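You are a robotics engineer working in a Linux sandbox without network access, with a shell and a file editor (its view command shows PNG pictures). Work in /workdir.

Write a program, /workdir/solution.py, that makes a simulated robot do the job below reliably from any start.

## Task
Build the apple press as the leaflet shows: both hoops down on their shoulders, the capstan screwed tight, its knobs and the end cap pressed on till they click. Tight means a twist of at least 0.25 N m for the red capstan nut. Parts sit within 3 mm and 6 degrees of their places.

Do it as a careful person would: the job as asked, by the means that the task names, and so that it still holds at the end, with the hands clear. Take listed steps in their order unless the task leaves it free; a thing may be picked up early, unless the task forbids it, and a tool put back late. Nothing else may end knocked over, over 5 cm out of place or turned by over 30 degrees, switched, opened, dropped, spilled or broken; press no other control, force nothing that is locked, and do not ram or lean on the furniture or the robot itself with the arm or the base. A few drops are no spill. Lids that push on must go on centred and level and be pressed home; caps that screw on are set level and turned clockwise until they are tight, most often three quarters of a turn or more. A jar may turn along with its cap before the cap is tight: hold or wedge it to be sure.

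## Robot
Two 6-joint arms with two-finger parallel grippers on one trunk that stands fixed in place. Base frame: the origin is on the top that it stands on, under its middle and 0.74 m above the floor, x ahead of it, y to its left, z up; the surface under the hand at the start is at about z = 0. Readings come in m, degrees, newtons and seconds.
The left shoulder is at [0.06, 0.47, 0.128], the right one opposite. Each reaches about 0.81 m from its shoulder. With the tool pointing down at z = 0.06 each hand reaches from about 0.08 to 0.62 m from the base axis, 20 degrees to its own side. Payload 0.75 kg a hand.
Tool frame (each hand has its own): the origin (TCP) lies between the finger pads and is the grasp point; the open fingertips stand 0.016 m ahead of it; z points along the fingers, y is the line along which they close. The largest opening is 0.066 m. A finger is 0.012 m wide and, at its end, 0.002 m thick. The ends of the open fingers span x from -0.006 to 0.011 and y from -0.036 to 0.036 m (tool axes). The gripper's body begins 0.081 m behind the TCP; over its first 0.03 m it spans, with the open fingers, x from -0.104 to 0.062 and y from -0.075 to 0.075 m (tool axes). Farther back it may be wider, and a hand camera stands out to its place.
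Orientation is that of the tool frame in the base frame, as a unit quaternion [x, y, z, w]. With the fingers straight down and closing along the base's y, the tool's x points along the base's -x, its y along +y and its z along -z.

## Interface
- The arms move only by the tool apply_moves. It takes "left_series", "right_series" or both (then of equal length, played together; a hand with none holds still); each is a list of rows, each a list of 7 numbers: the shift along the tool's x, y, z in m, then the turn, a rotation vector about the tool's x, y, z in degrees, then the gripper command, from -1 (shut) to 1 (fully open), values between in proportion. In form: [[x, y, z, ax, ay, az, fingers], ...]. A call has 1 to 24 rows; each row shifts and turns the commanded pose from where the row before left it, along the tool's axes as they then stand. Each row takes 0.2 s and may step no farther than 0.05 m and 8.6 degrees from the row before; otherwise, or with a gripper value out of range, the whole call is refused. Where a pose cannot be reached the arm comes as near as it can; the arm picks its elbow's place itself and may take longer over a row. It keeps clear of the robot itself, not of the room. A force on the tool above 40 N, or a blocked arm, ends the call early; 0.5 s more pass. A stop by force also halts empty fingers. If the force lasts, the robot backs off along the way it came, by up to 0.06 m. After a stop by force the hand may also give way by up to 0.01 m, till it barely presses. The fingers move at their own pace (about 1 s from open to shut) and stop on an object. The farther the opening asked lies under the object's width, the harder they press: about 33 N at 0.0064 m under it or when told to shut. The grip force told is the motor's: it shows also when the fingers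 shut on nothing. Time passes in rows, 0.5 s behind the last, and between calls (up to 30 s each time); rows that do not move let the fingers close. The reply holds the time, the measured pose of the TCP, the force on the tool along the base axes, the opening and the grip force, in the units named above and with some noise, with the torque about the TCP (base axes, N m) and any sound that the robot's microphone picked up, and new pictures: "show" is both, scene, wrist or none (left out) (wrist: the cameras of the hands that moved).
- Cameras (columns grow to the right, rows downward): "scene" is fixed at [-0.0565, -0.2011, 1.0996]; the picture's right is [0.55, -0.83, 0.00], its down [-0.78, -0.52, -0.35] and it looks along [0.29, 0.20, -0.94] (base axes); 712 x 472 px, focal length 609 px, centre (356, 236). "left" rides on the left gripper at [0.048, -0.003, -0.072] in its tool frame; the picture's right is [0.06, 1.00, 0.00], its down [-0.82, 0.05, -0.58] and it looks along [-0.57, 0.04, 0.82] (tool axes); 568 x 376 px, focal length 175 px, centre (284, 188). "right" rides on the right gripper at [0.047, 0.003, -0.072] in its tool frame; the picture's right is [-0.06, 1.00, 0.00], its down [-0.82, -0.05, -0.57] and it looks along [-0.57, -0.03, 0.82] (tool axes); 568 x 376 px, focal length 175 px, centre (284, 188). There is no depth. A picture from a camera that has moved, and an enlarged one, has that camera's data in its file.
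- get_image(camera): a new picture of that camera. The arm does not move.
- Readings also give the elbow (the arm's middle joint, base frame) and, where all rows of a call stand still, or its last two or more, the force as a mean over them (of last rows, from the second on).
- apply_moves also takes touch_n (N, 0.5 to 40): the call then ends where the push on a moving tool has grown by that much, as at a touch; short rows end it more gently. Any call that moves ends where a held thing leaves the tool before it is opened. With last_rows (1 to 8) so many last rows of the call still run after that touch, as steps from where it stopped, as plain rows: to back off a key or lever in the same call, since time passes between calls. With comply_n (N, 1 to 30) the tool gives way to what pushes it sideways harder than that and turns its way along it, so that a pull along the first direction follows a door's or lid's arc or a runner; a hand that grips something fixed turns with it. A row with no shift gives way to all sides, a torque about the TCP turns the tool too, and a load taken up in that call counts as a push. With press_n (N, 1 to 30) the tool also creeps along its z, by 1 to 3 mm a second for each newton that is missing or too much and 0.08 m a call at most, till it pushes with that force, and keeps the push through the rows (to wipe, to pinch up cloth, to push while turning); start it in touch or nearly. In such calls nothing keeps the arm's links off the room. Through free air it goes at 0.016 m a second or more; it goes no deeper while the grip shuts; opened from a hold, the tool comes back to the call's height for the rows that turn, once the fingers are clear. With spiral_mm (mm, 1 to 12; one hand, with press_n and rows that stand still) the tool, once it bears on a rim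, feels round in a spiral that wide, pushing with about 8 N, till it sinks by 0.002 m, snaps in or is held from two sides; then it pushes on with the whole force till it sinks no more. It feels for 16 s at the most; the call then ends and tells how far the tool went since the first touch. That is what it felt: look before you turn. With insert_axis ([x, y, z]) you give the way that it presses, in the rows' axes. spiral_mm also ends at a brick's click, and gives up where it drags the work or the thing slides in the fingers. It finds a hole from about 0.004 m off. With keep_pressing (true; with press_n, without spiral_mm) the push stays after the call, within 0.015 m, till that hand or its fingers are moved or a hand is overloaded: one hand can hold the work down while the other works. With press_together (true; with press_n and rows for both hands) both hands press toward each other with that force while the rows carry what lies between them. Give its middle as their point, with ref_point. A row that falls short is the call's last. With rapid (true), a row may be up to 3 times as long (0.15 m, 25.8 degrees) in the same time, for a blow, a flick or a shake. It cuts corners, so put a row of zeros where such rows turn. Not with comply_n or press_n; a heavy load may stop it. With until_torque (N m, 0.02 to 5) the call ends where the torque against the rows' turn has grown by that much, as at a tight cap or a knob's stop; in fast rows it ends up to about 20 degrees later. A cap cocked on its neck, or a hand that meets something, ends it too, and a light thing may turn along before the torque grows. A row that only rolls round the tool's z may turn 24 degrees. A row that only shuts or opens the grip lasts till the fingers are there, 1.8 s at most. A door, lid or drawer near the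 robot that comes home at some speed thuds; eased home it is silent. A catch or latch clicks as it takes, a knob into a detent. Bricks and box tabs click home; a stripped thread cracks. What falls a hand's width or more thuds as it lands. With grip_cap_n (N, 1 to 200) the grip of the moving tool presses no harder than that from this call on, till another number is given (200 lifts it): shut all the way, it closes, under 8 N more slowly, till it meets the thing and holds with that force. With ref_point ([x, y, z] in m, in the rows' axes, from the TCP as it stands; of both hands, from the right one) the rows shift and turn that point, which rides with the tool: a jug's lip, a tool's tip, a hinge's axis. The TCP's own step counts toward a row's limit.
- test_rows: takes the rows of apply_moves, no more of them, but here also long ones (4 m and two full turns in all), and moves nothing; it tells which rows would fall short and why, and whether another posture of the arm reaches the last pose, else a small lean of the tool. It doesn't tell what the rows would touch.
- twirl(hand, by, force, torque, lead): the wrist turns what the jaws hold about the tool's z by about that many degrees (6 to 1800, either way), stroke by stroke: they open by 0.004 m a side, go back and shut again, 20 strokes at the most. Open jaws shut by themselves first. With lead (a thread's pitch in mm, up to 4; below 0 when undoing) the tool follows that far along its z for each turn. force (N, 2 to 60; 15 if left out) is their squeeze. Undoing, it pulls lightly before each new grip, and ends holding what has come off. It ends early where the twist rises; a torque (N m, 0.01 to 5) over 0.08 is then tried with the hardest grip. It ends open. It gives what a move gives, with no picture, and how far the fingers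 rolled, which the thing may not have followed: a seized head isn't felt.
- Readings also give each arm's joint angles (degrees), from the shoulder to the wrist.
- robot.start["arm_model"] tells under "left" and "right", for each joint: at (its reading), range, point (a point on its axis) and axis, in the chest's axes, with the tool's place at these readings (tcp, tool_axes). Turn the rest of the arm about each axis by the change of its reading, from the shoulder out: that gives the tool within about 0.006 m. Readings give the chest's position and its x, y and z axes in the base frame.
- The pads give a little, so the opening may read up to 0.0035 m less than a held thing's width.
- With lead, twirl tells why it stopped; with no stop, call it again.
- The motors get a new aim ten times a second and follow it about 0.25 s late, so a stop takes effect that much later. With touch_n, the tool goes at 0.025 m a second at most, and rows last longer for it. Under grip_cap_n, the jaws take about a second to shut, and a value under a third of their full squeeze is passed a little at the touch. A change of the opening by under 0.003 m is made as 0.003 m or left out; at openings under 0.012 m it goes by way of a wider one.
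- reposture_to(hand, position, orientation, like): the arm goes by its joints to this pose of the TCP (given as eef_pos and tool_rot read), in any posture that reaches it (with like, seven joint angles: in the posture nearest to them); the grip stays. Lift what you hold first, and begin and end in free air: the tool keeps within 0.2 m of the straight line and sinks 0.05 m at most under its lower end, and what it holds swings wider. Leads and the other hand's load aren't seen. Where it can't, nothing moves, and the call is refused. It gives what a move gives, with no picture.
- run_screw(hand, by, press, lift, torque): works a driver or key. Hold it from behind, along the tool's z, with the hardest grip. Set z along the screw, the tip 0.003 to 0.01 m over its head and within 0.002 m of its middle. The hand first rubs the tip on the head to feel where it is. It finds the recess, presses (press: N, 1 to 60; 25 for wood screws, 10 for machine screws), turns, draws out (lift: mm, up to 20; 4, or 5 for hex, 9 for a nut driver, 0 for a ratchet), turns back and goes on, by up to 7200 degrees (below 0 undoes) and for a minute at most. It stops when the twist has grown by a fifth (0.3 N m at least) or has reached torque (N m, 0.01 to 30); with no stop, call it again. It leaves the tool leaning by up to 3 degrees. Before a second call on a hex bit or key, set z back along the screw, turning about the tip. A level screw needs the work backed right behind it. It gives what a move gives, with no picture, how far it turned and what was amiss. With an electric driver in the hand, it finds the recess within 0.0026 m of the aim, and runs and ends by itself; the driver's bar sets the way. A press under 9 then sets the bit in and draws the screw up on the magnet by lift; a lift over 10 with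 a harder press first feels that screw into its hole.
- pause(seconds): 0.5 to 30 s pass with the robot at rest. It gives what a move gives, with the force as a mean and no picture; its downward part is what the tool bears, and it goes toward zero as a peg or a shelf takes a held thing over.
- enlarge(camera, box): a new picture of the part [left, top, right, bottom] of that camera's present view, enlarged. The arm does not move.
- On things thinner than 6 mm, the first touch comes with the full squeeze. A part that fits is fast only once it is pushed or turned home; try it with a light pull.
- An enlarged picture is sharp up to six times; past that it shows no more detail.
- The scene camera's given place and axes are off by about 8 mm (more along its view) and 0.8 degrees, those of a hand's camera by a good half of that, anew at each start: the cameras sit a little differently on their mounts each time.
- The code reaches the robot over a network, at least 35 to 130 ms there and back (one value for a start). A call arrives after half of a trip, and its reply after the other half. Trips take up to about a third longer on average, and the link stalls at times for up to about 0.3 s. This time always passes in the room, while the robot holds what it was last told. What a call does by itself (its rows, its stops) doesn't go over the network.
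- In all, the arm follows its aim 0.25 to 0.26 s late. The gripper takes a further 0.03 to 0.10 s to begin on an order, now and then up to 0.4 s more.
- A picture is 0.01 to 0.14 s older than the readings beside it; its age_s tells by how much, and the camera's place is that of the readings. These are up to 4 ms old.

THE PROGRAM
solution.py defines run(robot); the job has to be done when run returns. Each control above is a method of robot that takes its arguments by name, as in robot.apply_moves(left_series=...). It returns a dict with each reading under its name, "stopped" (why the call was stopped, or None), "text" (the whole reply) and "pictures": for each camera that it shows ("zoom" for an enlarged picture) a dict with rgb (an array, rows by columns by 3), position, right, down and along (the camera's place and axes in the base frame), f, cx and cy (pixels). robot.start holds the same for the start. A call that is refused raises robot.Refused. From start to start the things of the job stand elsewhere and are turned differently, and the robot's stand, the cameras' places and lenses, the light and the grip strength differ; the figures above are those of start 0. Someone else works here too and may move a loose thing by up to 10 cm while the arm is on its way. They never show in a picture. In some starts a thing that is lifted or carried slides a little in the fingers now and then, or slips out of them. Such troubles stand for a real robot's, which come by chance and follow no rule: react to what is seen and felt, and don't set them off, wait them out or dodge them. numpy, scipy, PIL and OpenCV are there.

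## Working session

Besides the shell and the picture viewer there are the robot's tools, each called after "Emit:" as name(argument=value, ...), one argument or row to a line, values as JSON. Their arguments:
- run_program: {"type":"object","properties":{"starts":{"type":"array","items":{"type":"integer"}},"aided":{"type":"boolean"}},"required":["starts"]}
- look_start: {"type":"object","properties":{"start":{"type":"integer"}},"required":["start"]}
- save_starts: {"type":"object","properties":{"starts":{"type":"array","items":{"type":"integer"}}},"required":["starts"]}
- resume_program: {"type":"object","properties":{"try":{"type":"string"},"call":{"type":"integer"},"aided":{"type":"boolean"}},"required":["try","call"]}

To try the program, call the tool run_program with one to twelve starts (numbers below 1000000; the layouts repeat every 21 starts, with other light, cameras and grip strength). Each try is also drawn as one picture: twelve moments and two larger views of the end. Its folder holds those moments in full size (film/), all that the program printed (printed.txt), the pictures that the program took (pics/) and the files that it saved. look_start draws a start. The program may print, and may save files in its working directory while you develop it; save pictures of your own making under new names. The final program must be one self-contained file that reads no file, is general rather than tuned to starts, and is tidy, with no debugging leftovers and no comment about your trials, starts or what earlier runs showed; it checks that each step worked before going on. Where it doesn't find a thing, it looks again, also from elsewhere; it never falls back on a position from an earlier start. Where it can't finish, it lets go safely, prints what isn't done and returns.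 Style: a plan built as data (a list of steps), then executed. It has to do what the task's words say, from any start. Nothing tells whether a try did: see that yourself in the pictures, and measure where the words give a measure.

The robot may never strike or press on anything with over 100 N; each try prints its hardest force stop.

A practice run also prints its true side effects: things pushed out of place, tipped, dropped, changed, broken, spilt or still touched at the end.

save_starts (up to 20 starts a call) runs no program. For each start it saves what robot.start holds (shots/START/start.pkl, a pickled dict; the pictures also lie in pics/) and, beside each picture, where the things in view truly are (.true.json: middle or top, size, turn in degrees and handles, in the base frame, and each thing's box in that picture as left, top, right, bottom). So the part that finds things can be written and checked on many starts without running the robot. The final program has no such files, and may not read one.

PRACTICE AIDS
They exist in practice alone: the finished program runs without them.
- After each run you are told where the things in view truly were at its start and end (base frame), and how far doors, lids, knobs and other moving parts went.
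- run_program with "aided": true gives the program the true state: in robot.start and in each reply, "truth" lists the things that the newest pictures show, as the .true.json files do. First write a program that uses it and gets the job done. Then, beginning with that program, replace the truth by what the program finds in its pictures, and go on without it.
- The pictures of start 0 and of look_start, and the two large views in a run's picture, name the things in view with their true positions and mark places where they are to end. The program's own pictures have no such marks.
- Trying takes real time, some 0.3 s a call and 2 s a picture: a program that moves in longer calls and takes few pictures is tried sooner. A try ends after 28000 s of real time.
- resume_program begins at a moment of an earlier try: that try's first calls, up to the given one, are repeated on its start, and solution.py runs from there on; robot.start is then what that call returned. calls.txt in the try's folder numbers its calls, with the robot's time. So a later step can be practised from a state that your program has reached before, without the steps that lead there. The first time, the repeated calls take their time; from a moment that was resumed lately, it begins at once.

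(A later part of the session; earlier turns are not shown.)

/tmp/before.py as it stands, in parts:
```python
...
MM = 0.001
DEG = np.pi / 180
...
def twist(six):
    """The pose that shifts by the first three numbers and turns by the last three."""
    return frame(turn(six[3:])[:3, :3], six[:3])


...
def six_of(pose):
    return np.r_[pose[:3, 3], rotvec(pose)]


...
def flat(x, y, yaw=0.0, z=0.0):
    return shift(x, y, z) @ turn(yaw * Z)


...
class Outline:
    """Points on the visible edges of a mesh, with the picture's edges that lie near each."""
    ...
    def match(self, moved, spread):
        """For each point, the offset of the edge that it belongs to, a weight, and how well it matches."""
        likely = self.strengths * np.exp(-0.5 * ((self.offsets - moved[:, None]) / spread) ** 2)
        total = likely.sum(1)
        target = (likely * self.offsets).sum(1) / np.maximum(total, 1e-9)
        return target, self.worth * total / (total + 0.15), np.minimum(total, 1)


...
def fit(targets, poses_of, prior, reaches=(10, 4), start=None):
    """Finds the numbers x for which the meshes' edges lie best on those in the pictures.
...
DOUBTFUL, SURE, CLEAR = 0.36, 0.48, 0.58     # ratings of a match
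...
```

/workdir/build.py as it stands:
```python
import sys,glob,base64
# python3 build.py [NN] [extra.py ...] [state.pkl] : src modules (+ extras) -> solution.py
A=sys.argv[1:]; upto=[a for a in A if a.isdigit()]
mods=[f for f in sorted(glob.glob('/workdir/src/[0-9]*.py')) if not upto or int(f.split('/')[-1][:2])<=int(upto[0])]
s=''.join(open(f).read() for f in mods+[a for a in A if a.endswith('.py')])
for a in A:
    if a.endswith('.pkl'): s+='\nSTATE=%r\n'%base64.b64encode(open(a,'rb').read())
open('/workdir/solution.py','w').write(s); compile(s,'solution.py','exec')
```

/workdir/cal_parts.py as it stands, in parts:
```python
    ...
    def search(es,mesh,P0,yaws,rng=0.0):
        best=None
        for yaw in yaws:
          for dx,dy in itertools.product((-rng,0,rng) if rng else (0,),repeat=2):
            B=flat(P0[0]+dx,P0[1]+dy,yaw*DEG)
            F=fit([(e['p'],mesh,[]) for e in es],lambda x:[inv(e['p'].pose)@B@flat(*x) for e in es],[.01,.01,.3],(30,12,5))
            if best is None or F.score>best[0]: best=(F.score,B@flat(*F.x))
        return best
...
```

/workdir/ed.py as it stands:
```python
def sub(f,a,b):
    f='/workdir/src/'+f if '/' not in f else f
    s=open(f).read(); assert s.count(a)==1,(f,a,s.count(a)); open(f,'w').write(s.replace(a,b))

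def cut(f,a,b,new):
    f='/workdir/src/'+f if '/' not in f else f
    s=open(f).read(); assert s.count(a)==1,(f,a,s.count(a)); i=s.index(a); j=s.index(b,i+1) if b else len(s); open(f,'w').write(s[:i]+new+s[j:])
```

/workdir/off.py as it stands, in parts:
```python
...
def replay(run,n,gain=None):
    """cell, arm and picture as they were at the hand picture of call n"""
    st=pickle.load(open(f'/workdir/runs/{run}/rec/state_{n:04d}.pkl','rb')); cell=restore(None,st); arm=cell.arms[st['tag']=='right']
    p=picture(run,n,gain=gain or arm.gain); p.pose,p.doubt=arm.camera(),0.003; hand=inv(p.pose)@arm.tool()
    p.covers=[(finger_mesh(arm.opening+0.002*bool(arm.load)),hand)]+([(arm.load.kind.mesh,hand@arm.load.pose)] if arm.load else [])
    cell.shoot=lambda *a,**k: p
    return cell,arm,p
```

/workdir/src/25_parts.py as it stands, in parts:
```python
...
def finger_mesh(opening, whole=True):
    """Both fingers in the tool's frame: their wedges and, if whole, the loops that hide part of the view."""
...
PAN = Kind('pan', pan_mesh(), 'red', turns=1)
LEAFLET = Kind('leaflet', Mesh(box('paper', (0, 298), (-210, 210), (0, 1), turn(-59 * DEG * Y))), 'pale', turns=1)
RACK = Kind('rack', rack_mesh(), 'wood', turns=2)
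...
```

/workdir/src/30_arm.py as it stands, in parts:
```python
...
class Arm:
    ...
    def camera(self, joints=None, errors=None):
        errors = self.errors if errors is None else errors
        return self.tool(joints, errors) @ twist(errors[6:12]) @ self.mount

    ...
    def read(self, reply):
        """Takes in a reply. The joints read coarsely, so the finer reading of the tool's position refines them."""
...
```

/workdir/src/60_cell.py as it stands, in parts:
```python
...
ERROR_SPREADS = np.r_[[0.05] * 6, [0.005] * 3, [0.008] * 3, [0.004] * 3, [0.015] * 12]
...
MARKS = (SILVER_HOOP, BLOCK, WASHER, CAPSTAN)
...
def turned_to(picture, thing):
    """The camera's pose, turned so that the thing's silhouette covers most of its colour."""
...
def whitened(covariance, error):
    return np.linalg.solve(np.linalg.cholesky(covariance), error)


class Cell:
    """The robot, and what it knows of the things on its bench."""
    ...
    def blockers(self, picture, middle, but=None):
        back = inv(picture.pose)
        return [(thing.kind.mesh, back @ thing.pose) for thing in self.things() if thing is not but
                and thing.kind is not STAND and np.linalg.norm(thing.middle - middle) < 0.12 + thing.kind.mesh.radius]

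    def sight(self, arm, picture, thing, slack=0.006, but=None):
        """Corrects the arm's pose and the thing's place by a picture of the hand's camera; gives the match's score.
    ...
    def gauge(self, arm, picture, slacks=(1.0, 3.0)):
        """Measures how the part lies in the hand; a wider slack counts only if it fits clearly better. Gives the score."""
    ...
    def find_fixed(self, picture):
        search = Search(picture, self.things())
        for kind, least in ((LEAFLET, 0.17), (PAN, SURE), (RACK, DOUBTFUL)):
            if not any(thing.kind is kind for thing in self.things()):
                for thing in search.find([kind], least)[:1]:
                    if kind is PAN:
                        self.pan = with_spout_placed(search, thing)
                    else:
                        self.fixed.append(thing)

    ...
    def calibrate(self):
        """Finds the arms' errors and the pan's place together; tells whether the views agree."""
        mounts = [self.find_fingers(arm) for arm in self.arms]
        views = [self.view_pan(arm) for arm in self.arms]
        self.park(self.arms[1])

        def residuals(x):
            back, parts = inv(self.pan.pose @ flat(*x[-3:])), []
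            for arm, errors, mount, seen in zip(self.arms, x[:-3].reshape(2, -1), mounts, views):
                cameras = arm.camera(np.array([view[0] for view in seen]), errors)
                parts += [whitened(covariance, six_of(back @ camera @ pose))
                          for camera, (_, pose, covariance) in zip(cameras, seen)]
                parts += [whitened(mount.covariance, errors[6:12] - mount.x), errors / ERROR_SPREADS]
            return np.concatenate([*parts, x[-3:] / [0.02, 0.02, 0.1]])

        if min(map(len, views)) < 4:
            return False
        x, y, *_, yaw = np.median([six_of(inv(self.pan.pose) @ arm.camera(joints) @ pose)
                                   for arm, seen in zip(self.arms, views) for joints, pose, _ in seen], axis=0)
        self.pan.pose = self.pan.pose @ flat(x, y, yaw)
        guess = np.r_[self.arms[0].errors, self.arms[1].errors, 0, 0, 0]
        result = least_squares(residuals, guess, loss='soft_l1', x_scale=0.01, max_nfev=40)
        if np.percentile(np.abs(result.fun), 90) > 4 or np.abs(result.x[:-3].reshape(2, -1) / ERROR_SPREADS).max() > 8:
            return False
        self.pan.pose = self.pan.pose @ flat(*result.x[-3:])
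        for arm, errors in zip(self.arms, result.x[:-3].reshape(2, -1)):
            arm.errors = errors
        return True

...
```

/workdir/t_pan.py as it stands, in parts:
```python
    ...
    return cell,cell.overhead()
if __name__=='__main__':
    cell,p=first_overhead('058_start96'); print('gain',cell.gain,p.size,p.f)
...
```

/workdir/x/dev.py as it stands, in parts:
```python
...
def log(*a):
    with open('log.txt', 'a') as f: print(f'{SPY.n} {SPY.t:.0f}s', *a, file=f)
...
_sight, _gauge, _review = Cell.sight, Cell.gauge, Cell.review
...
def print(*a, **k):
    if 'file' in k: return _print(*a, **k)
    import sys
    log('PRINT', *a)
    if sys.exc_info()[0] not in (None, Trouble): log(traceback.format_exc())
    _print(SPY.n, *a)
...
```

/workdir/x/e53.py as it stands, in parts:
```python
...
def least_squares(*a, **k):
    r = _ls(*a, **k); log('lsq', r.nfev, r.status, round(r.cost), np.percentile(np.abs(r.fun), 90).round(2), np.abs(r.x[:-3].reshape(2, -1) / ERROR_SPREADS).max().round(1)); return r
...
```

Emit:
run_program(
  starts=[27,52,62,73],
)

```text
start 27: the program ran to its end; ended at 158 s after 127 calls; force stops 0; side effects: none; picture: runs/060_start27/film.png
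truly, at the start (base frame, m): red press pan middle [0.245, -0.04, 0.086], turned -90.0 degrees; oak stave middle [-0.051, 0.302, 0.049], turned -18.0 degrees; oak stave middle [0.04, 0.267, 0.049], turned -88.0 degrees; oak stave middle [0.055, 0.176, 0.049], turned -70.0 degrees; oak stave middle [0.263, 0.12, 0.049], turned -153.0 degrees; oak stave middle [0.308, 0.174, 0.049], turned 66.0 degrees; oak stave middle [0.153, 0.254, 0.057], turned -72.0 degrees; oak stave middle [0.406, 0.058, 0.049], turned 126.0 degrees; oak stave middle [0.409, -0.112, 0.049], turned -97.0 degrees; steel drain plate middle [0.145, -0.208, 0.009], turned -86.0 degrees; black hoop middle [0.265, -0.354, 0.009], turned 67.0 degrees; silver hoop middle [0.44, 0.287, 0.007], turned 37.0 degrees; wooden press plate middle [0.3, -0.204, 0.014], turned -86.0 degrees; round beech block middle [0.212, 0.349, 0.014], turned 116.0 degrees; round beech block middle [0.338, 0.101, 0.014], turned 140.0 degrees; brass thrust washer middle [0.1, -0.109, 0.005], turned 82.0 degrees
truly, at the end (base frame, m): red press pan middle [0.245, -0.04, 0.086], turned -90.0 degrees; oak stave middle [-0.051, 0.302, 0.049], turned -18.0 degrees; oak stave middle [0.04, 0.267, 0.049], turned -88.0 degrees; oak stave middle [0.055, 0.176, 0.049], turned -70.0 degrees; oak stave middle [0.263, 0.12, 0.049], turned -153.0 degrees; oak stave middle [0.308, 0.174, 0.049], turned 66.0 degrees; oak stave middle [0.153, 0.254, 0.057], turned -72.0 degrees; oak stave middle [0.406, 0.058, 0.049], turned 126.0 degrees; oak stave middle [0.409, -0.112, 0.049], turned -97.0 degrees; steel drain plate middle [0.145, -0.208, 0.009], turned -86.0 degrees; black hoop middle [0.265, -0.354, 0.009], turned 67.0 degrees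; silver hoop middle [0.44, 0.287, 0.007], turned 37.0 degrees; wooden press plate middle [0.3, -0.204, 0.014], turned -86.0 degrees; round beech block middle [0.212, 0.349, 0.014], turned 116.0 degrees; round beech block middle [0.338, 0.101, 0.014], turned 140.0 degrees; brass thrust washer middle [0.1, -0.109, 0.005], turned 82.0 degrees
127 PAN [250.88 -40.43   0.  ][0.   0.   0.12] askew [-8.32  4.35 -9.9 ][-0.61 -0.06 -0.6 ] missing []

start 52: the program ran to its end; ended at 236 s after 186 calls; force stops 0; side effects: none; picture: runs/060_start52/film.png
truly, at the start (base frame, m): red press pan middle [0.406, 0.067, 0.086], turned -99.0 degrees; oak stave middle [0.098, 0.321, 0.049], turned 61.0 degrees; oak stave middle [0.304, 0.477, 0.049], turned 88.0 degrees; oak stave middle [0.18, 0.148, 0.049], turned -51.0 degrees; oak stave middle [0.242, 0.423, 0.057], turned -79.0 degrees; oak stave middle [0.242, 0.023, 0.049], turned -130.0 degrees; oak stave middle [0.243, 0.17, 0.049], turned 97.0 degrees; oak stave middle [0.239, 0.102, 0.049], turned -60.0 degrees; steel drain plate middle [0.113, 0.005, 0.009], turned -74.0 degrees; black hoop middle [0.184, -0.304, 0.009], turned -147.0 degrees; silver hoop middle [0.388, 0.305, 0.007], turned -90.0 degrees; wooden press plate middle [0.459, -0.272, 0.014], turned 121.0 degrees; round beech block middle [0.398, -0.099, 0.014], turned -37.0 degrees; round beech block middle [0.505, 0.262, 0.014], turned -87.0 degrees; brass thrust washer middle [0.197, -0.041, 0.005], turned 178.0 degrees; red capstan nut middle [0.33, -0.225, 0.016], turned -86.0 degrees
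truly, at the end (base frame, m): red press pan middle [0.406, 0.067, 0.086], turned -99.0 degrees; oak stave middle [0.098, 0.321, 0.049], turned 61.0 degrees; oak stave middle [0.304, 0.477, 0.049], turned 88.0 degrees; oak stave middle [0.503, 0.401, 0.049], turned -22.0 degrees; oak stave middle [0.18, 0.148, 0.049], turned -51.0 degrees; oak stave middle [0.242, 0.423, 0.057], turned -79.0 degrees; oak stave middle [0.242, 0.023, 0.049], turned -130.0 degrees; oak stave middle [0.243, 0.17, 0.049], turned 97.0 degrees; oak stave middle [0.239, 0.102, 0.049], turned -60.0 degrees; steel drain plate middle [0.113, 0.005, 0.009], turned -74.0 degrees; black hoop middle [0.184, -0.304, 0.009], turned -147.0 degrees; silver hoop middle [0.388, 0.305, 0.007], turned -90.0 degrees; wooden press plate middle [0.459, -0.272, 0.014], turned 121.0 degrees; round beech block middle [0.398, -0.099, 0.014], turned -37.0 degrees; round beech block middle [0.505, 0.262, 0.014], turned -87.0 degrees; brass thrust washer middle [0.197, -0.041, 0.005], turned 178.0 degrees
186 PAN [417.33  63.94   0.  ][ 0.    0.   -9.37] askew [ 0.3  -6.11 -0.01][-0.57 -1.33  0.26] missing []

start 62: the program ran to its end; ended at 136 s after 124 calls; force stops 0; side effects: none; picture: runs/060_start62/film.png
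truly, at the start (base frame, m): red press pan middle [0.399, -0.035, 0.086], turned -98.0 degrees; oak stave middle [0.105, 0.149, 0.049], turned -176.0 degrees; oak stave middle [0.189, -0.004, 0.049], turned -65.0 degrees; oak stave middle [0.241, -0.05, 0.049], turned -105.0 degrees; oak stave middle [0.21, 0.061, 0.049], turned -144.0 degrees; oak stave middle [0.244, 0.004, 0.049], turned 100.0 degrees; oak stave middle [0.499, 0.206, 0.049], turned 48.0 degrees; oak stave middle [0.105, 0.315, 0.049], turned -62.0 degrees; oak stave middle [0.157, 0.115, 0.049], turned 92.0 degrees; steel drain plate middle [0.198, -0.166, 0.009], turned -82.0 degrees; black hoop middle [0.309, -0.444, 0.009], turned 170.0 degrees; silver hoop middle [0.515, 0.323, 0.007], turned -6.0 degrees; wooden press plate middle [0.357, -0.246, 0.014], turned -62.0 degrees; round beech block middle [0.358, 0.113, 0.014], turned -80.0 degrees; round beech block middle [0.46, 0.142, 0.014], turned -77.0 degrees; brass thrust washer middle [0.48, -0.268, 0.005], turned -146.0 degrees
truly, at the end (base frame, m): red press pan middle [0.399, -0.035, 0.086], turned -98.0 degrees; oak stave middle [0.105, 0.149, 0.049], turned -176.0 degrees; oak stave middle [0.189, -0.004, 0.049], turned -65.0 degrees; oak stave middle [0.241, -0.05, 0.049], turned -105.0 degrees; oak stave middle [0.21, 0.061, 0.049], turned -144.0 degrees; oak stave middle [0.244, 0.004, 0.049], turned 100.0 degrees; oak stave middle [0.499, 0.206, 0.049], turned 48.0 degrees; oak stave middle [0.105, 0.315, 0.049], turned -62.0 degrees; oak stave middle [0.157, 0.115, 0.049], turned 92.0 degrees; steel drain plate middle [0.198, -0.166, 0.009], turned -82.0 degrees; black hoop middle [0.309, -0.444, 0.009], turned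 170.0 degrees; silver hoop middle [0.515, 0.323, 0.007], turned -6.0 degrees; wooden press plate middle [0.357, -0.246, 0.014], turned -62.0 degrees; round beech block middle [0.358, 0.113, 0.014], turned -80.0 degrees; round beech block middle [0.46, 0.142, 0.014], turned -77.0 degrees; brass thrust washer middle [0.48, -0.268, 0.005], turned -146.0 degrees
124 PAN [423.12 -37.57   0.  ][ 0.    0.   -4.83] askew [  3.54 -16.74   4.49][-0.84 -0.61 -2.4 ] missing []

start 73: the program ran to its end; ended at 149 s after 110 calls; force stops 0; side effects: none; picture: runs/060_start73/film.png
truly, at the start (base frame, m): red press pan middle [0.406, 0.067, 0.086], turned -99.0 degrees; oak stave middle [0.098, 0.321, 0.049], turned 61.0 degrees; oak stave middle [0.304, 0.477, 0.049], turned 88.0 degrees; oak stave middle [0.18, 0.148, 0.049], turned -51.0 degrees; oak stave middle [0.242, 0.423, 0.057], turned -79.0 degrees; oak stave middle [0.242, 0.023, 0.049], turned -130.0 degrees; oak stave middle [0.243, 0.17, 0.049], turned 97.0 degrees; oak stave middle [0.239, 0.102, 0.049], turned -60.0 degrees; steel drain plate middle [0.113, 0.005, 0.009], turned -74.0 degrees; black hoop middle [0.184, -0.304, 0.009], turned -147.0 degrees; silver hoop middle [0.388, 0.305, 0.007], turned -90.0 degrees; wooden press plate middle [0.459, -0.272, 0.014], turned 121.0 degrees; round beech block middle [0.398, -0.099, 0.014], turned -37.0 degrees; round beech block middle [0.505, 0.262, 0.014], turned -87.0 degrees; brass thrust washer middle [0.197, -0.041, 0.005], turned 178.0 degrees; red capstan nut middle [0.33, -0.225, 0.016], turned -86.0 degrees
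truly, at the end (base frame, m): red press pan middle [0.406, 0.067, 0.086], turned -99.0 degrees; oak stave middle [0.098, 0.321, 0.049], turned 61.0 degrees; oak stave middle [0.304, 0.477, 0.049], turned 88.0 degrees; oak stave middle [0.503, 0.401, 0.049], turned -22.0 degrees; oak stave middle [0.18, 0.148, 0.049], turned -51.0 degrees; oak stave middle [0.242, 0.423, 0.057], turned -79.0 degrees; oak stave middle [0.242, 0.023, 0.049], turned -130.0 degrees; oak stave middle [0.243, 0.17, 0.049], turned 97.0 degrees; oak stave middle [0.239, 0.102, 0.049], turned -60.0 degrees; steel drain plate middle [0.113, 0.005, 0.009], turned -74.0 degrees; black hoop middle [0.184, -0.304, 0.009], turned -147.0 degrees; silver hoop middle [0.388, 0.305, 0.007], turned -90.0 degrees; wooden press plate middle [0.459, -0.272, 0.014], turned 121.0 degrees; round beech block middle [0.398, -0.099, 0.014], turned -37.0 degrees; round beech block middle [0.505, 0.262, 0.014], turned -87.0 degrees; brass thrust washer middle [0.197, -0.041, 0.005], turned 178.0 degrees
110 PAN [416.89  63.96   0.  ][ 0.    0.   -9.11] askew [ 7.13  2.37 10.54][-0.27  0.66 -0.49] missing []
```

```bash
cd /workdir; for s in 27 52 62 73; do echo "== $s"; grep -E "find_fixed|errors|lsq" runs/060_start$s/log.txt | cut -c1-130; done
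```

```text
== 27
21 11s find_fixed [2848 1888] (0.71, '[262.16 -54.53   0.  ][ 0.   0.  -0.5]') skip 4
24 20s find_fixed [568 376] (0.49, '[273.93 -84.19   0.  ][  0.     0.   -56.64]') skip 3
29 39s find_fixed [568 376] (0.72, '[266.58 -42.55   0.  ][ 0.    0.   -1.14]') skip 2
48 46s find_fixed [2848 1888] (0.72, '[262.12 -54.57   0.  ][ 0.    0.   -0.48]') skip 1
51 54s find_fixed [568 376] (0.71, '[264.25 -72.6    0.  ][0.   0.   3.81]') skip 0
110 153s lsq 36 2 14 0.84 1.5
127 153s find_fixed [2848 1888] (0.71, '[250.88 -40.43   0.  ][0.   0.   0.12]') skip 0
127 153s errors [ 0.    0.49 -1.07 -0.17  2.28 -4.36] [-1.66  2.51  0.63] [ 0.06  1.18 -1.52] [-0.14 -0.03 -0.06  0.16 -0.01 -0.02
== 52
21 9s find_fixed [2848 1888] (0.72, '[443.35  58.99   0.  ][ 0.    0.   -9.81]') skip 3
24 17s find_fixed [568 376] (0.62, '[446.6   32.84   0.  ][  0.     0.   -11.63]') skip 2
29 28s find_fixed [568 376] (0.65, '[422.11  22.46  -0.  ][  0.     0.   -15.82]') skip 1
48 34s find_fixed [2848 1888] (0.72, '[443.33  59.01   0.  ][ 0.    0.   -9.88]') skip 0
107 131s lsq 39 2 51 1.38 8.5
110 138s find_fixed [568 376] (0.67, '[433.23  59.73   0.  ][  0.     0.   -12.38]') skip 0
169 232s lsq 40 0 20 1.01 2.2
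186 232s find_fixed [2848 1888] (0.67, '[417.33  63.94   0.  ][ 0.    0.   -9.37]') skip 0
186 232s errors [-1.79  0.33 -0.5   4.12  1.2   1.64] [ 2.75  3.21 -0.81] [ 3.48 -0.57  0.03] [ 0.09  0.2   0.26  0.18  0.39 -0.16
== 62
21 10s find_fixed [2848 1888] (0.73, '[416.28 -48.06   0.  ][ 0.    0.   -7.68]') skip 3
24 18s find_fixed [568 376] (0.56, '[436.38 -66.41   0.  ][  0.     0.   -21.39]') skip 2
29 31s find_fixed [568 376] (0.64, '[396.01 -34.74   0.  ][ 0.    0.   -6.46]') skip 1
48 37s find_fixed [2848 1888] (0.72, '[416.26 -48.06   0.  ][ 0.    0.   -7.67]') skip 0
107 134s lsq 26 2 91 1.16 3.5
124 134s find_fixed [2848 1888] (0.72, '[423.12 -37.57   0.  ][ 0.    0.   -4.83]') skip 0
124 134s errors [-2.38  0.54  0.21  1.28  1.1  -1.37] [-4.66 -1.54  0.07] [ -0.3  -11.9    0.73] [-0.5  -0.4  -0.54 -0.49 -0.19  0
== 73
21 9s find_fixed [2848 1888] (0.74, '[407.08  81.01  -0.  ][ 0.    0.   -9.44]') skip 2
24 17s find_fixed [568 376] (0.48, '[471.76  28.75   0.  ][  0.     0.   -71.38]') skip 1
29 32s find_fixed [568 376] (0.6, '[418.7   24.01   0.  ][  0.     0.   -14.88]') skip 0
93 145s lsq 34 2 17 0.84 2.4
110 145s find_fixed [2848 1888] (0.6, '[416.89  63.96   0.  ][ 0.    0.   -9.11]') skip 0
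110 145s errors [-2.2   0.75 -0.67  3.7   1.24  2.06] [ 0.12 -3.98 -0.56] [0.68 0.15 0.54] [ 0.24  0.04  0.27  0.12  0.11 -0.12  0
```

```bash
cd /workdir && cat > t_cal.py <<'E'
from off import *
import sys
from multiprocessing import Pool
def gather(run):
    ns=sorted(int(f[-8:-4]) for f in glob.glob(f'runs/{run}/rec/state_*.pkl'))
    items=[]
    for n in ns[:30]:
        cell,arm,p=replay(run,n)
        if cell.pan is None:
            if items: break
            continue
        if np.abs(arm.errors[:6]).max()>0: break
        items.append((cell,arm,p))
    fing=[i for i in items if i[1].parked or i[2].f>0 and len([j for j in items[:4] if j is i])][:4]
    mounts=[]
    for k in (0,2):
        a=fing[k+1][1]; targets=[(fing[k+j][2],finger_mesh(fing[k+j][1].opening,False),[]) for j in (0,1)]
        x=items[-1][0].arms[k//2].errors[6:12]
        mounts.append(fit(targets,lambda x:[inv(twist(x)@a.mount)]*2,ERROR_SPREADS[6:12],(12,5),x))
    views=[[],[]]
    for cell,arm,p in items[4:]:
        seen=inv(turned_to(p,cell.pan))@cell.pan.pose
        f=fit([(p,PAN.mesh,p.covers)],lambda x:[seen@twist(x)],[0.01]*3+[0.05]*3,(24,12,6,3))
        if f.score>SURE: views[arm.side=='right'].append((arm.joints,seen@twist(f.x),f.covariance+np.diag([0.2*MM]*3+[0.08*DEG]*3)**2,f.score))
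    return items[-1][0],mounts,views
def solve(cell,mounts,views,init,**k):
    pan=cell.pan.pose
    if init:
        x,y,*_,yaw=np.median([six_of(inv(pan)@arm.camera(v[0])@v[1]) for arm,seen in zip(cell.arms,views) for v in seen],axis=0); pan=pan@flat(x,y,yaw)
    def residuals(x):
        back,parts=inv(pan@flat(*x[-3:])),[]
        for arm,errors,mount,seen in zip(cell.arms,x[:-3].reshape(2,-1),mounts,views):
            cameras=arm.camera(np.array([v[0] for v in seen]),errors)
            parts+=[whitened(v[2],six_of(back@c@v[1])) for c,v in zip(cameras,seen)]
            parts+=[whitened(mount.covariance,errors[6:12]-mount.x),errors/ERROR_SPREADS]
        return np.concatenate([*parts,x[-3:]/[.02,.02,.1]])
    r=least_squares(residuals,np.r_[cell.arms[0].errors,cell.arms[1].errors,0,0,0],x_scale=.01,max_nfev=40,**dict(dict(loss='soft_l1'),**k))
    p=pan@flat(*r.x[-3:])
    return f'[n{r.nfev} c{r.cost:.0f} e{np.abs(r.x[:-3].reshape(2,-1)/ERROR_SPREADS).max():.1f} ({p[0,3]*1000:.0f},{p[1,3]*1000:.0f})]'
def one(run):
    try:
        cell,mounts,views=gather(run)
        sc=[round(v[3],2) for s in views for v in s]
        return f'{run} views {len(sc)} low {sorted(sc)[:3]} old {solve(cell,mounts,views,0)} new {solve(cell,mounts,views,1)}'.replace('np.float64','').replace('(0.','0.')
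    except Exception as e: return f'{run} {e!r}'
if __name__=='__main__':
    with Pool(2) as P:
        for l in P.imap(one,[d.split('/')[1] for a in sys.argv[1:] for d in sorted(glob.glob(f'runs/{a}*'))]): print(l,flush=True)
E
time OMP_NUM_THREADS=1 python3 t_cal.py 057 059 060 2>&1 | tail -24
```

```text
057_start38 views 16 low [0.62), 0.63), 0.64)] old [n22 c19 e1.4 (342,-36)] new [n25 c19 e1.4 (342,-36)]
057_start74 views 16 low [0.7), 0.7), 0.7)] old [n33 c15 e1.0 (350,12)] new [n21 c15 e1.0 (350,12)]
057_start76 views 15 low [0.62), 0.63), 0.63)] old [n28 c17 e1.3 (382,48)] new [n25 c17 e1.3 (382,47)]
057_start83 views 15 low [0.67), 0.69), 0.69)] old [n23 c9 e1.1 (405,-35)] new [n28 c9 e1.1 (405,-35)]
057_start86 views 15 low [0.65), 0.65), 0.65)] old [n39 c30 e1.9 (354,62)] new [n38 c30 e1.9 (354,62)]
057_start87 views 16 low [0.57), 0.59), 0.6)] old [n39 c28 e1.6 (356,24)] new [n32 c28 e1.6 (356,24)]
057_start88 views 16 low [0.65), 0.66), 0.67)] old [n28 c18 e2.6 (354,11)] new [n33 c18 e2.6 (354,11)]
057_start89 views 15 low [0.69), 0.69), 0.69)] old [n40 c30 e1.8 (353,62)] new [n35 c31 e1.8 (353,62)]
057_start90 views 15 low [0.59), 0.62), 0.63)] old [n30 c27 e1.6 (250,-37)] new [n29 c27 e1.6 (250,-38)]
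057_start91 views 16 low [0.63), 0.64), 0.64)] old [n32 c22 e1.1 (368,-40)] new [n24 c22 e1.1 (368,-41)]
057_start92 views 15 low [0.66), 0.67), 0.68)] old [n40 c20 e1.6 (359,-31)] new [n32 c19 e1.6 (359,-31)]
057_start93 views 15 low [0.59), 0.61), 0.61)] old [n38 c27 e1.9 (354,71)] new [n27 c27 e1.9 (354,72)]
059_start27 views 9 low [0.51), 0.56), 0.59)] old [n40 c35 e15.9 (320,-73)] new [n40 c36 e12.9 (320,-61)]
059_start52 views 14 low [0.6), 0.63), 0.64)] old [n40 c29 e2.1 (418,62)] new [n35 c18 e2.2 (418,66)]
059_start62 views 15 low [0.65), 0.67), 0.67)] old [n26 c13 e1.8 (407,-36)] new [n23 c13 e1.8 (407,-36)]
059_start96 views 16 low [0.61), 0.61), 0.62)] old [n36 c20 e1.7 (332,-37)] new [n34 c19 e1.7 (332,-37)]
060_start27 views 12 low [0.65), 0.68), 0.69)] old [n40 c15 e1.5 (251,-41)] new [n40 c14 e1.5 (251,-40)]
060_start52 views 10 low [0.5), 0.53), 0.55)] old [n29 c50 e13.0 (456,49)] new [n39 c51 e8.5 (455,66)]
060_start62 views 12 low [0.54), 0.55), 0.55)] old [n24 c92 e5.3 (425,-46)] new [n26 c91 e3.5 (423,-38)]
060_start73 views 13 low [0.61), 0.62), 0.64)] old [n40 c19 e2.4 (417,62)] new [n40 c17 e2.4 (418,63)]
real	0m59.013s
user	1m44.831s
sys	0m6.930s
```

```bash
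cd /workdir && python3 - <<'E'
from ed import sub
f='src/60_cell.py'
sub(f,"(LEAFLET, 0.17), (PAN, SURE), (RACK, DOUBTFUL)","(LEAFLET, 0.17), (PAN, CLEAR), (RACK, DOUBTFUL)")
sub(f,'''        if np.percentile(np.abs(result.fun), 90) > 4 or np.abs(result.x[:-3].reshape(2, -1) / ERROR_SPREADS).max() > 8:
            return False
        self.pan.pose = self.pan.pose @ flat(*result.x[-3:])
        for arm, errors in zip(self.arms, result.x[:-3].reshape(2, -1)):
''','''        found = result.x[:-3].reshape(2, -1)
        if np.percentile(np.abs(result.fun), 90) > 4 or np.abs(found / ERROR_SPREADS).max() > 6:
            return False
        self.pan.pose = self.pan.pose @ flat(*result.x[-3:])
        for arm, errors in zip(self.arms, found):
''')
E
python3 build.py && python3 lint.py; python3 - <<'E'
import glob,re,numpy as np
from collections import defaultdict
D=defaultdict(list)
for d in sorted(glob.glob('/workdir/runs/05[357]_*/log.txt')):
    cur=[]
    for l in open(d):
        m=re.search(r' sight pan ([\d.]+)',l)
        if m: cur.append(float(m[1]))
        m=re.search(r'===== (.*) done',l)
        if m:
            if cur: D[re.sub(r' \d','',m[1])].append((min(cur),d.split('/')[-2]))
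            cur=[]
for k,v in D.items(): v.sort(); print(k,len(v),'median',v[len(v)//2][0],'lowest',v[:4])
E
python3 - <<'E'
import glob,re
from collections import Counter
c=Counter()
for d in sorted(glob.glob('/workdir/runs/05[3-8]_*/printed.txt')):
    for l in open(d):
        if ':' in l and 'PAN' not in l: c[re.sub(r'^\d+ |\s\d','',l.strip())[:80]]+=1
for k,v in c.most_common(): print(v,k)
E
```

```text
2317 lines; longest [129, 129, 129, 129, 130, 130, 130, 130] 0
drain plate 36 median 0.7 lowest [(0.65, '055_start68'), (0.65, '057_start76'), (0.67, '053_start51'), (0.67, '053_start53')]
stave 287 median 0.67 lowest [(0.54, '057_start38'), (0.55, '055_start68'), (0.57, '053_start60'), (0.57, '057_start87')]
black hoop 35 median 0.67 lowest [(0.59, '057_start87'), (0.61, '057_start93'), (0.62, '053_start53'), (0.62, '055_start68')]
silver hoop 35 median 0.66 lowest [(0.59, '053_start60'), (0.59, '057_start38'), (0.6, '057_start87'), (0.61, '053_start57')]
press plate 35 median 0.59 lowest [(0.46, '055_start73'), (0.48, '055_start68'), (0.5, '057_start89'), (0.51, '053_start57')]
lower block 35 median 0.61 lowest [(0.44, '055_start62'), (0.46, '055_start70'), (0.48, '053_start61'), (0.48, '057_start92')]
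upper block 35 median 0.59 lowest [(0.47, '055_start62'), (0.5, '053_start60'), (0.5, '057_start87'), (0.54, '055_start67')]
washer 35 median 0.59 lowest [(0.48, '057_start89'), (0.49, '053_start57'), (0.5, '053_start53'), (0.5, '055_start68')]
capstan 35 median 0.59 lowest [(0.48, '055_start62'), (0.5, '053_start51'), (0.5, '055_start73'), (0.51, '055_start66')]
first knob 35 median 0.63 lowest [(0.44, '055_start69'), (0.5, '055_start63'), (0.53, '053_start53'), (0.56, '053_start60')]
second knob 35 median 0.56 lowest [(0.47, '057_start89'), (0.5, '055_start65'), (0.5, '057_start86'), (0.51, '053_start59')]
end cap 35 median 0.53 lowest [(0.36, '057_start89'), (0.4, '055_start64'), (0.41, '053_start57'), (0.41, '055_start68')]
12 stave: the stave slipped out of the fingers
10 stave: the fingers missed the stave
5 stave: there is no place to put the stave down
4 washer: the washer slipped out of the fingers
4 silver hoop: the silver hoop slipped out of the fingers
3 press plate: the press plate slipped out of the fingers
3 lower block: the block slipped out of the fingers
2 drain plate: the drain plate slipped out of the fingers
2 capstan: the capstan slipped out of the fingers
1 black hoop: the black hoop slipped out of the fingers
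1 stave: the stave lies badly in the hand
1 upper block: the block slipped out of the fingers
1 stave: no hand got a good hold on the stave
1 stave: the stave does not show in its place
1 stave: the fingers did not get round the stave
1 capstan: a place is out of reach
1 end cap: the pan does not show where it was
1 Not done: drain plate, stave, stave, stave, stave, stave, stave, stave, stave, b
```

```bash
cd /workdir && python3 - <<'E'
import cv2,glob,re,numpy as np
ims=[]
for r in ('057_start89','055_start64','053_start57'):
    L=open(f'runs/{r}/log.txt').read().split('second knob done')[1]
    ms=[(int(m[1]),float(m[2]),m[0]) for m in re.finditer(r'(\d+) \d+s sight pan ([\d.]+).*',L)]
    for m in ms: print(r,m[2][:150])
    n=min(ms,key=lambda m:m[1])[0]; ims.append(cv2.resize(cv2.imread(f'runs/{r}/dbg/{n:04d}_sight.jpg'),None,fx=1.05,fy=1.05))
cv2.imwrite('/tmp/ec.png',np.hstack(ims))
E
```

```text
057_start89 796 1498s sight pan 0.36 tool moved [ 0.98 -0.64  0.63] [0.24 1.05 0.01] thing [-1.42  0.88] -0.2
057_start89 801 1504s sight pan 0.38 tool moved [-0.04  0.06  0.03] [-0.01  0.04 -0.02] thing [ 0.26 -0.13] 1.2
057_start89 810 1520s sight pan 0.39 tool moved [ 0.01 -0.   -0.25] [0.06 0.06 0.  ] thing [-0.38 -0.13] -1.4
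057_start89 821 1539s sight pan 0.59 tool moved [-0.09 -0.08 -0.12] [-0.12 -0.06 -0.  ] thing [0.47 0.47] 0.2
057_start89 827 1553s sight pan 0.57 tool moved [ 0.69 -0.48 -0.27] [0.1  0.41 0.  ] thing [-0.44  0.31] 0.0
055_start64 835 1508s sight pan 0.44 tool moved [0.07 0.61 1.21] [-0.89  0.18  0.02] thing [-0.09 -0.95] -0.3
055_start64 837 1510s sight pan 0.41 tool moved [-0.03 -0.   -0.27] [-0.11  0.03  0.  ] thing [ 0.13 -0.02] -0.2
055_start64 842 1521s sight pan 0.40 tool moved [-0.04  0.06 -0.19] [-0.05  0.02 -0.  ] thing [ 0.19 -0.28] 0.1
055_start64 847 1532s sight pan 0.40 tool moved [ 0.07  0.01 -0.06] [-0.04  0.    0.  ] thing [-0.52 -0.07] -0.1
055_start64 854 1545s sight pan 0.48 tool moved [-0.13 -0.06 -0.17] [ 0.05  0.04 -0.02] thing [0.76 0.61] 1.5
055_start64 857 1549s sight pan 0.48 tool moved [-0.56 -1.01  1.02] [-0.28  0.1  -0.08] thing [0.35 0.77] 0.7
053_start57 780 1425s sight pan 0.44 tool moved [ 0.08  0.08 -0.24] [-0.3   0.41  0.05] thing [-0.12 -0.28] -0.9
053_start57 782 1428s sight pan 0.42 tool moved [ 0.   -0.    0.06] [-0.    0.03  0.  ] thing [-0.02  0.  ] -0.0
053_start57 788 1439s sight pan 0.41 tool moved [ 0.03  0.01 -0.31] [0.01 0.04 0.  ] thing [-0.15 -0.05] -0.1
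053_start57 793 1450s sight pan 0.43 tool moved [-0.02 -0.03  0.17] [-0.01  0.01 -0.  ] thing [0.15 0.18] 0.1
053_start57 804 1469s sight pan 0.65 tool moved [-0.09  0.04  0.23] [-0.05 -0.16 -0.  ] thing [ 0.34 -0.14] 0.1
053_start57 810 1482s sight pan 0.57 tool moved [ 0.26 -0.27  0.31] [-0.42  0.36 -0.1 ] thing [-0.17  0.31] 0.8
```

View /tmp/ec.png

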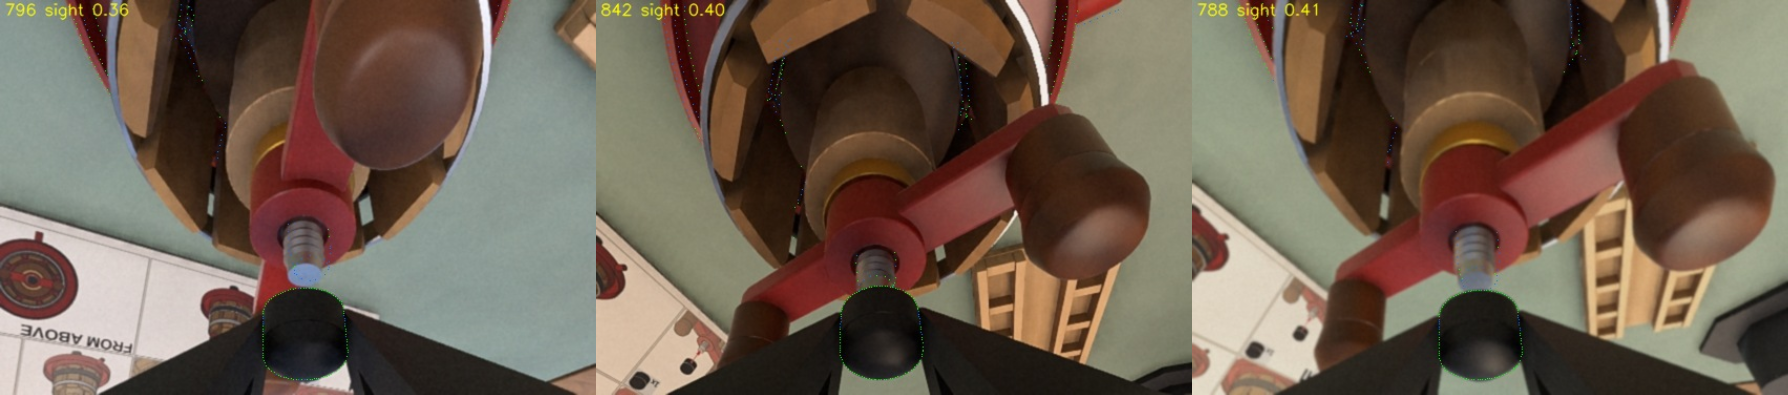

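```bash
cd /workdir && sed -n 184,249p src/70_hands.py; cat > t_ec.py <<'E'
from off import *
import off,sys
G=Cell.sight.__globals__; F=G['fit']
def fit_(t,*a,**k):
    r=F(t,*a,**k); print('   ',round(r.score,2),np.round(r.scores,2),np.round(r.counts)); return r
ims=[]
for run,n in (('057_start89',796),('055_start64',842),('053_start57',788)):
    cell,arm,p=replay(run,n); cell.gauge(arm,p,(1.,)); print(run,[t.kind.name for t in cell.built if t.kind in MARKS])
    G['fit']=fit_; cell.sight(arm,p,cell.pan,0.004); G['fit']=F
    im=p.rgb.copy()
    for t in [cell.pan]+[t for t in cell.built if t.kind in MARKS]:
        o=Outline(p,t.kind.mesh,inv(p.pose)@t.pose,p.covers+cell.blockers(p,cell.pan.middle,t),3,most=400); m=o.match(np.zeros(len(o.pixels)),1.2)[2]
        for q,v in zip(o.pixels,m): im[int(round(q[1])),int(round(q[0]))]=(0,255,0) if v>.3 else (0,120,255)
    ims.append(cv2.resize(im[:,60:520],None,fx=1.4,fy=1.4,interpolation=cv2.INTER_NEAREST)[...,::-1])
cv2.imwrite('/tmp/ec.png',np.hstack(ims))
E
python3 t_ec.py
```

```text
    def line_up(self, height, tolerance, x=0.0, y=0.0):
        """Brings the foot to this height over its place."""
        arm, goal = self.arm, self.tool_at(height, x, y)
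        for attempt in range(5):
            off = arm.miss(goal, self.point)
            if attempt == 0 or abs(off[2]) > 0.0012 + tolerance or np.hypot(*off[:2]) > 0.004:
                if arm.move(goal, 0.008):
                    raise Trouble(f'the {self.kind.name} met something on its way')
            elif np.hypot(*off[:2]) > tolerance:
                arm.inch(self.point, off)

    def present(self):
        """Brings the part by way of its door to just above the seat's mouth."""
        x, y, z = self.choice.door
        self.cell.travel(self.arm, self.tool_at(self.seat.entry + z, x, y))
        self.look(0.006, (0.5, 2))
        if any(self.choice.door):
            self.line_up(self.seat.entry + z, 0.004, x, y)
        self.line_up(self.seat.entry, 0.002)

    def feel_in(self, aside):
        """Sets the part lightly on the mouth, this far aside, feels round and presses a little; tells whether it is in."""
        arm, mouth = self.arm, self.seat.mouth
        self.line_up(mouth + 0.0035, 0.0006, aside.real, aside.imag)
        touch = self.tool_at(mouth - 0.0025, aside.real, aside.imag)
        arm.move(shift(*arm.miss(touch, self.point) * [0.3, 0.3, 1]) @ arm.tool(), 0.003, free=False)
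        shares = np.linspace(0, 1, 22)[1:]
        spiral = aside + np.r_[0.003 * np.minimum(1.3 * shares, 8 * (1 - shares)) * np.exp(17j * shares), 0, 0]
        depths = np.r_[0.002 + 0.0035 * shares, 0.0075, 0.0095]
        poses = np.array([self.tool_at(mouth - depth, spot.real, spot.imag) for depth, spot in zip(depths, spiral)])
        arm.follow(arm.joints_for(poses), free=False)
        return self.offset()[2] < mouth - 0.0058

    def insert(self):
        """Puts the part in, and lowers it as far as the hand has room."""
        for attempt, aside in enumerate([0j, 0j, *(0.0025 * np.exp(2.5j * np.arange(5)))]):
            if attempt % 4 == 0:
                self.present()
            self.look(0.003, (0.1, 1.5))
            if self.feel_in(aside):
                break
            self.arm.move(shift(z=self.seat.entry - self.offset()[2]) @ self.arm.tool(), 0.005)
        else:
            raise Trouble(f'the {self.kind.name} did not go in')
        if self.offset()[2] > self.choice.drop + 0.003:
            creep(self.arm, self.tool_at(self.choice.drop + 0.001), free=False)

    def drape(self):
        """Lowers a hoop round the staves, step by step, till it has passed the last ledge above its shoulders."""
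        self.present()
        for height, tolerance in ((STAVES_TOP + 0.007 - self.place[2, 3], 0.0015), (self.seat.drop + 0.012, 0.0008)):
            self.look(0.003, (0.3, 1.5))
            self.line_up(height, tolerance)
        self.look(0.003, (0.3, 1.5))
        self.arm.move(self.tool_at(self.seat.drop), 0.002, free=False)

    def set_down(self):
        """Stands the part on the bench."""
        cell, arm = self.cell, self.arm
        cell.travel(arm, shift(z=self.seat.entry) @ self.tool_at(0))
        cell.gauge(arm, cell.shoot(arm, load_points(arm), 12))
        settle(arm, shift(z=0.008) @ self.tool_at(0), 0.002, tries=2)
        creep(arm, shift(z=-0.003) @ self.tool_at(0), free=False)
        off = carry(arm.tool() @ arm.load.pose, self.foot) - carry(self.place, self.foot)
        let_go(arm)
        cell.loose.append(Thing(self.kind, shift(*off[:2]) @ self.place))
057_start89 ['silver hoop', 'block', 'block', 'washer', 'capstan']
    0.39 [0.35 0.48 0.39 0.22 0.32 0.4 ] [133. 272.  18. 126.  65. 352.]
    0.37 [0.36 0.48 0.36 0.21 0.33 0.34] [141. 273.  20. 127.  64. 335.]
    0.39 [0.36 0.48 0.4  0.2  0.34 0.41] [139. 285.  16. 125.  62. 328.]
055_start64 ['silver hoop', 'block', 'block', 'washer', 'capstan']
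    0.41 [0.36 0.51 0.21 0.21 0.25 0.51] [236. 344.  81. 149. 107. 389.]
    0.41 [0.36 0.5  0.21 0.22 0.25 0.51] [238. 345.  81. 149. 107. 389.]
    0.41 [0.36 0.49 0.21 0.22 0.25 0.51] [239. 350.  83. 150. 107. 390.]
053_start57 ['silver hoop', 'block', 'block', 'washer', 'capstan']
    0.41 [0.39 0.47 0.23 0.27 0.25 0.52] [165. 235. 103. 173. 107. 451.]
    0.41 [0.39 0.47 0.22 0.27 0.25 0.53] [162. 235. 103. 174. 107. 450.]
    0.41 [0.39 0.46 0.22 0.27 0.25 0.53] [164. 236. 103. 174. 107. 452.]
```

View /tmp/ec.png

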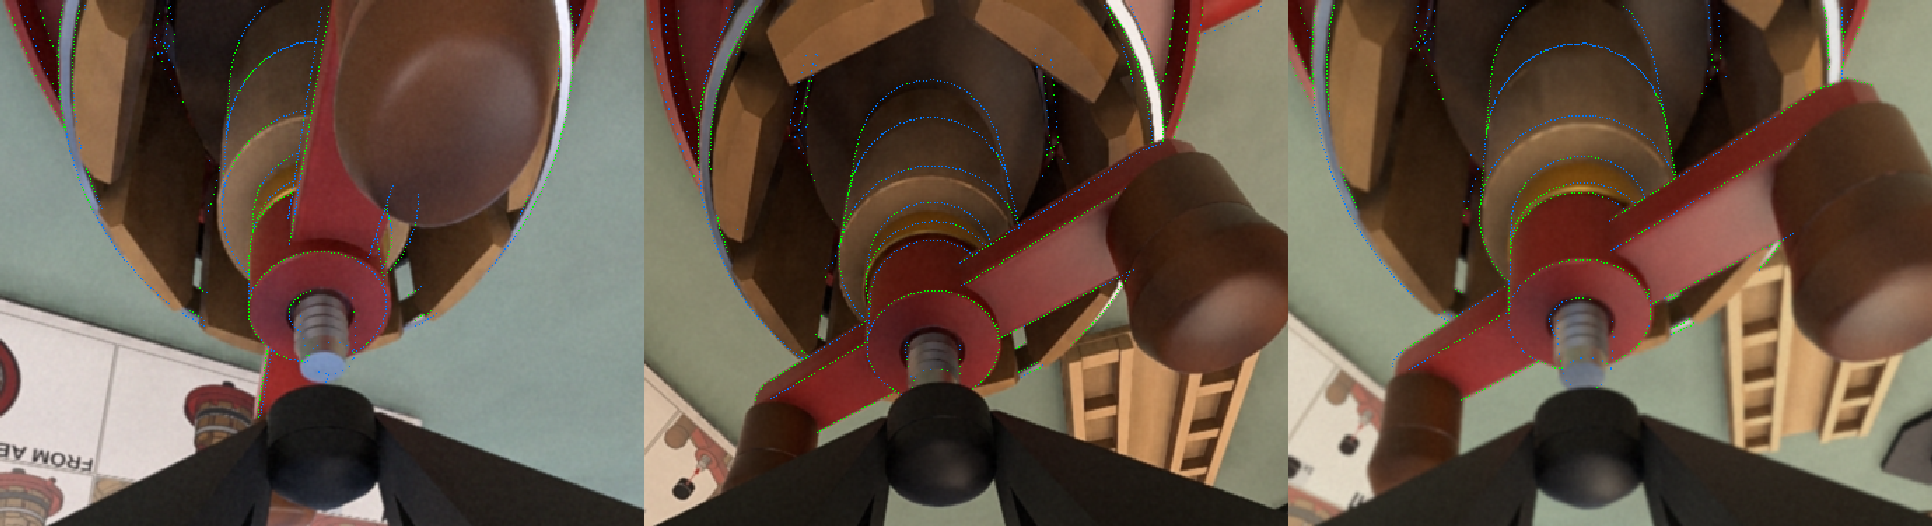

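```bash
cd /workdir && python3 build.py && python3 lint.py && cp solution.py old/final_061.py && rm -rf old/src_061 && cp -r src old/src_061 && md5sum solution.py && diff old/final_057.py solution.py; grep -nE "open\(|pickle|debug|start [0-9]|trial" solution.py
```

```text
2317 lines; longest [129, 129, 129, 129, 130, 130, 130, 130] 0
86ab8a55da9fd7ed2699dfaf79f9cab3  solution.py
1350a1351
> UNCALIBRATED = 0.01     # how far off a camera's given place may be along its view
1371a1373,1380
> def with_spout_placed(search, pan):
>     """The pan looks alike every eighth of a turn but for its spout; gives it turned so that it covers most red."""
>     def red(pose):
>         return search.tints['red'][silhouette(search.small, PAN.mesh, search.back @ pose)].sum()
> 
>     return Thing(PAN, max((pan.pose @ turn(k * 45 * DEG * Z) for k in range(8)), key=red), pan.rating)
> 
> 
1547c1556
<         for kind, least in ((LEAFLET, 0.17), (PAN, DOUBTFUL), (RACK, DOUBTFUL)):
---
>         for kind, least in ((LEAFLET, 0.17), (PAN, CLEAR), (RACK, DOUBTFUL)):
1551c1560
<                         self.pan = thing
---
>                         self.pan = with_spout_placed(search, thing)
1607a1617,1619
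>         x, y, *_, yaw = np.median([six_of(inv(self.pan.pose) @ arm.camera(joints) @ pose)
>                                    for arm, seen in zip(self.arms, views) for joints, pose, _ in seen], axis=0)
>         self.pan.pose = self.pan.pose @ flat(x, y, yaw)
1610c1622,1623
<         if np.percentile(np.abs(result.fun), 90) > 4:
---
>         found = result.x[:-3].reshape(2, -1)
>         if np.percentile(np.abs(result.fun), 90) > 4 or np.abs(found / ERROR_SPREADS).max() > 6:
1613c1626
<         for arm, errors in zip(self.arms, result.x[:-3].reshape(2, -1)):
---
>         for arm, errors in zip(self.arms, found):
1616a1630,1639
>     def bench_views(self):
>         """Pictures of the bench from above and from each hand in turn, held higher than all that may stand there."""
>         for point in np.array([[0.3, 0, 0], [0.45, 0, 0], [0.15, 0, 0]]):
>             for arm in self.arms:
>                 self.park(arm)
>             yield self.overhead()
>             for arm in self.arms:
>                 self.travel(arm, facing(point, point - 0.22 * unit((point - arm.shoulder) * [1, 1, 0]) + 0.3 * Z, 0))
>                 yield self.shoot(arm)
> 
1618,1623c1641,1644
<         """Clears the view, finds the pan and calibrates arms and cameras on it."""
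<         for arm in self.arms:
<             self.park(arm)
<         for _ in range(3):
<             self.pan, self.fixed = None, self.fixed[:1]
<             self.find_fixed(self.overhead())
---
>         """Finds the pan, calibrates arms and cameras on it, and then finds the parts."""
>         for picture in self.bench_views():
>             picture.doubt = UNCALIBRATED
>             self.find_fixed(picture)
1625a1647
>             self.pan = None
1632c1654,1655
<         picture.pose = about(self.pan.middle, twist(found.x)) @ start
---
>         if found.score > DOUBTFUL:
>             picture.pose = about(self.pan.middle, twist(found.x)) @ start
891:            self.reopen(before & silhouette(self.small, RACK_TOPS, self.back @ thing.pose))
893:    def reopen(self, tops):
```

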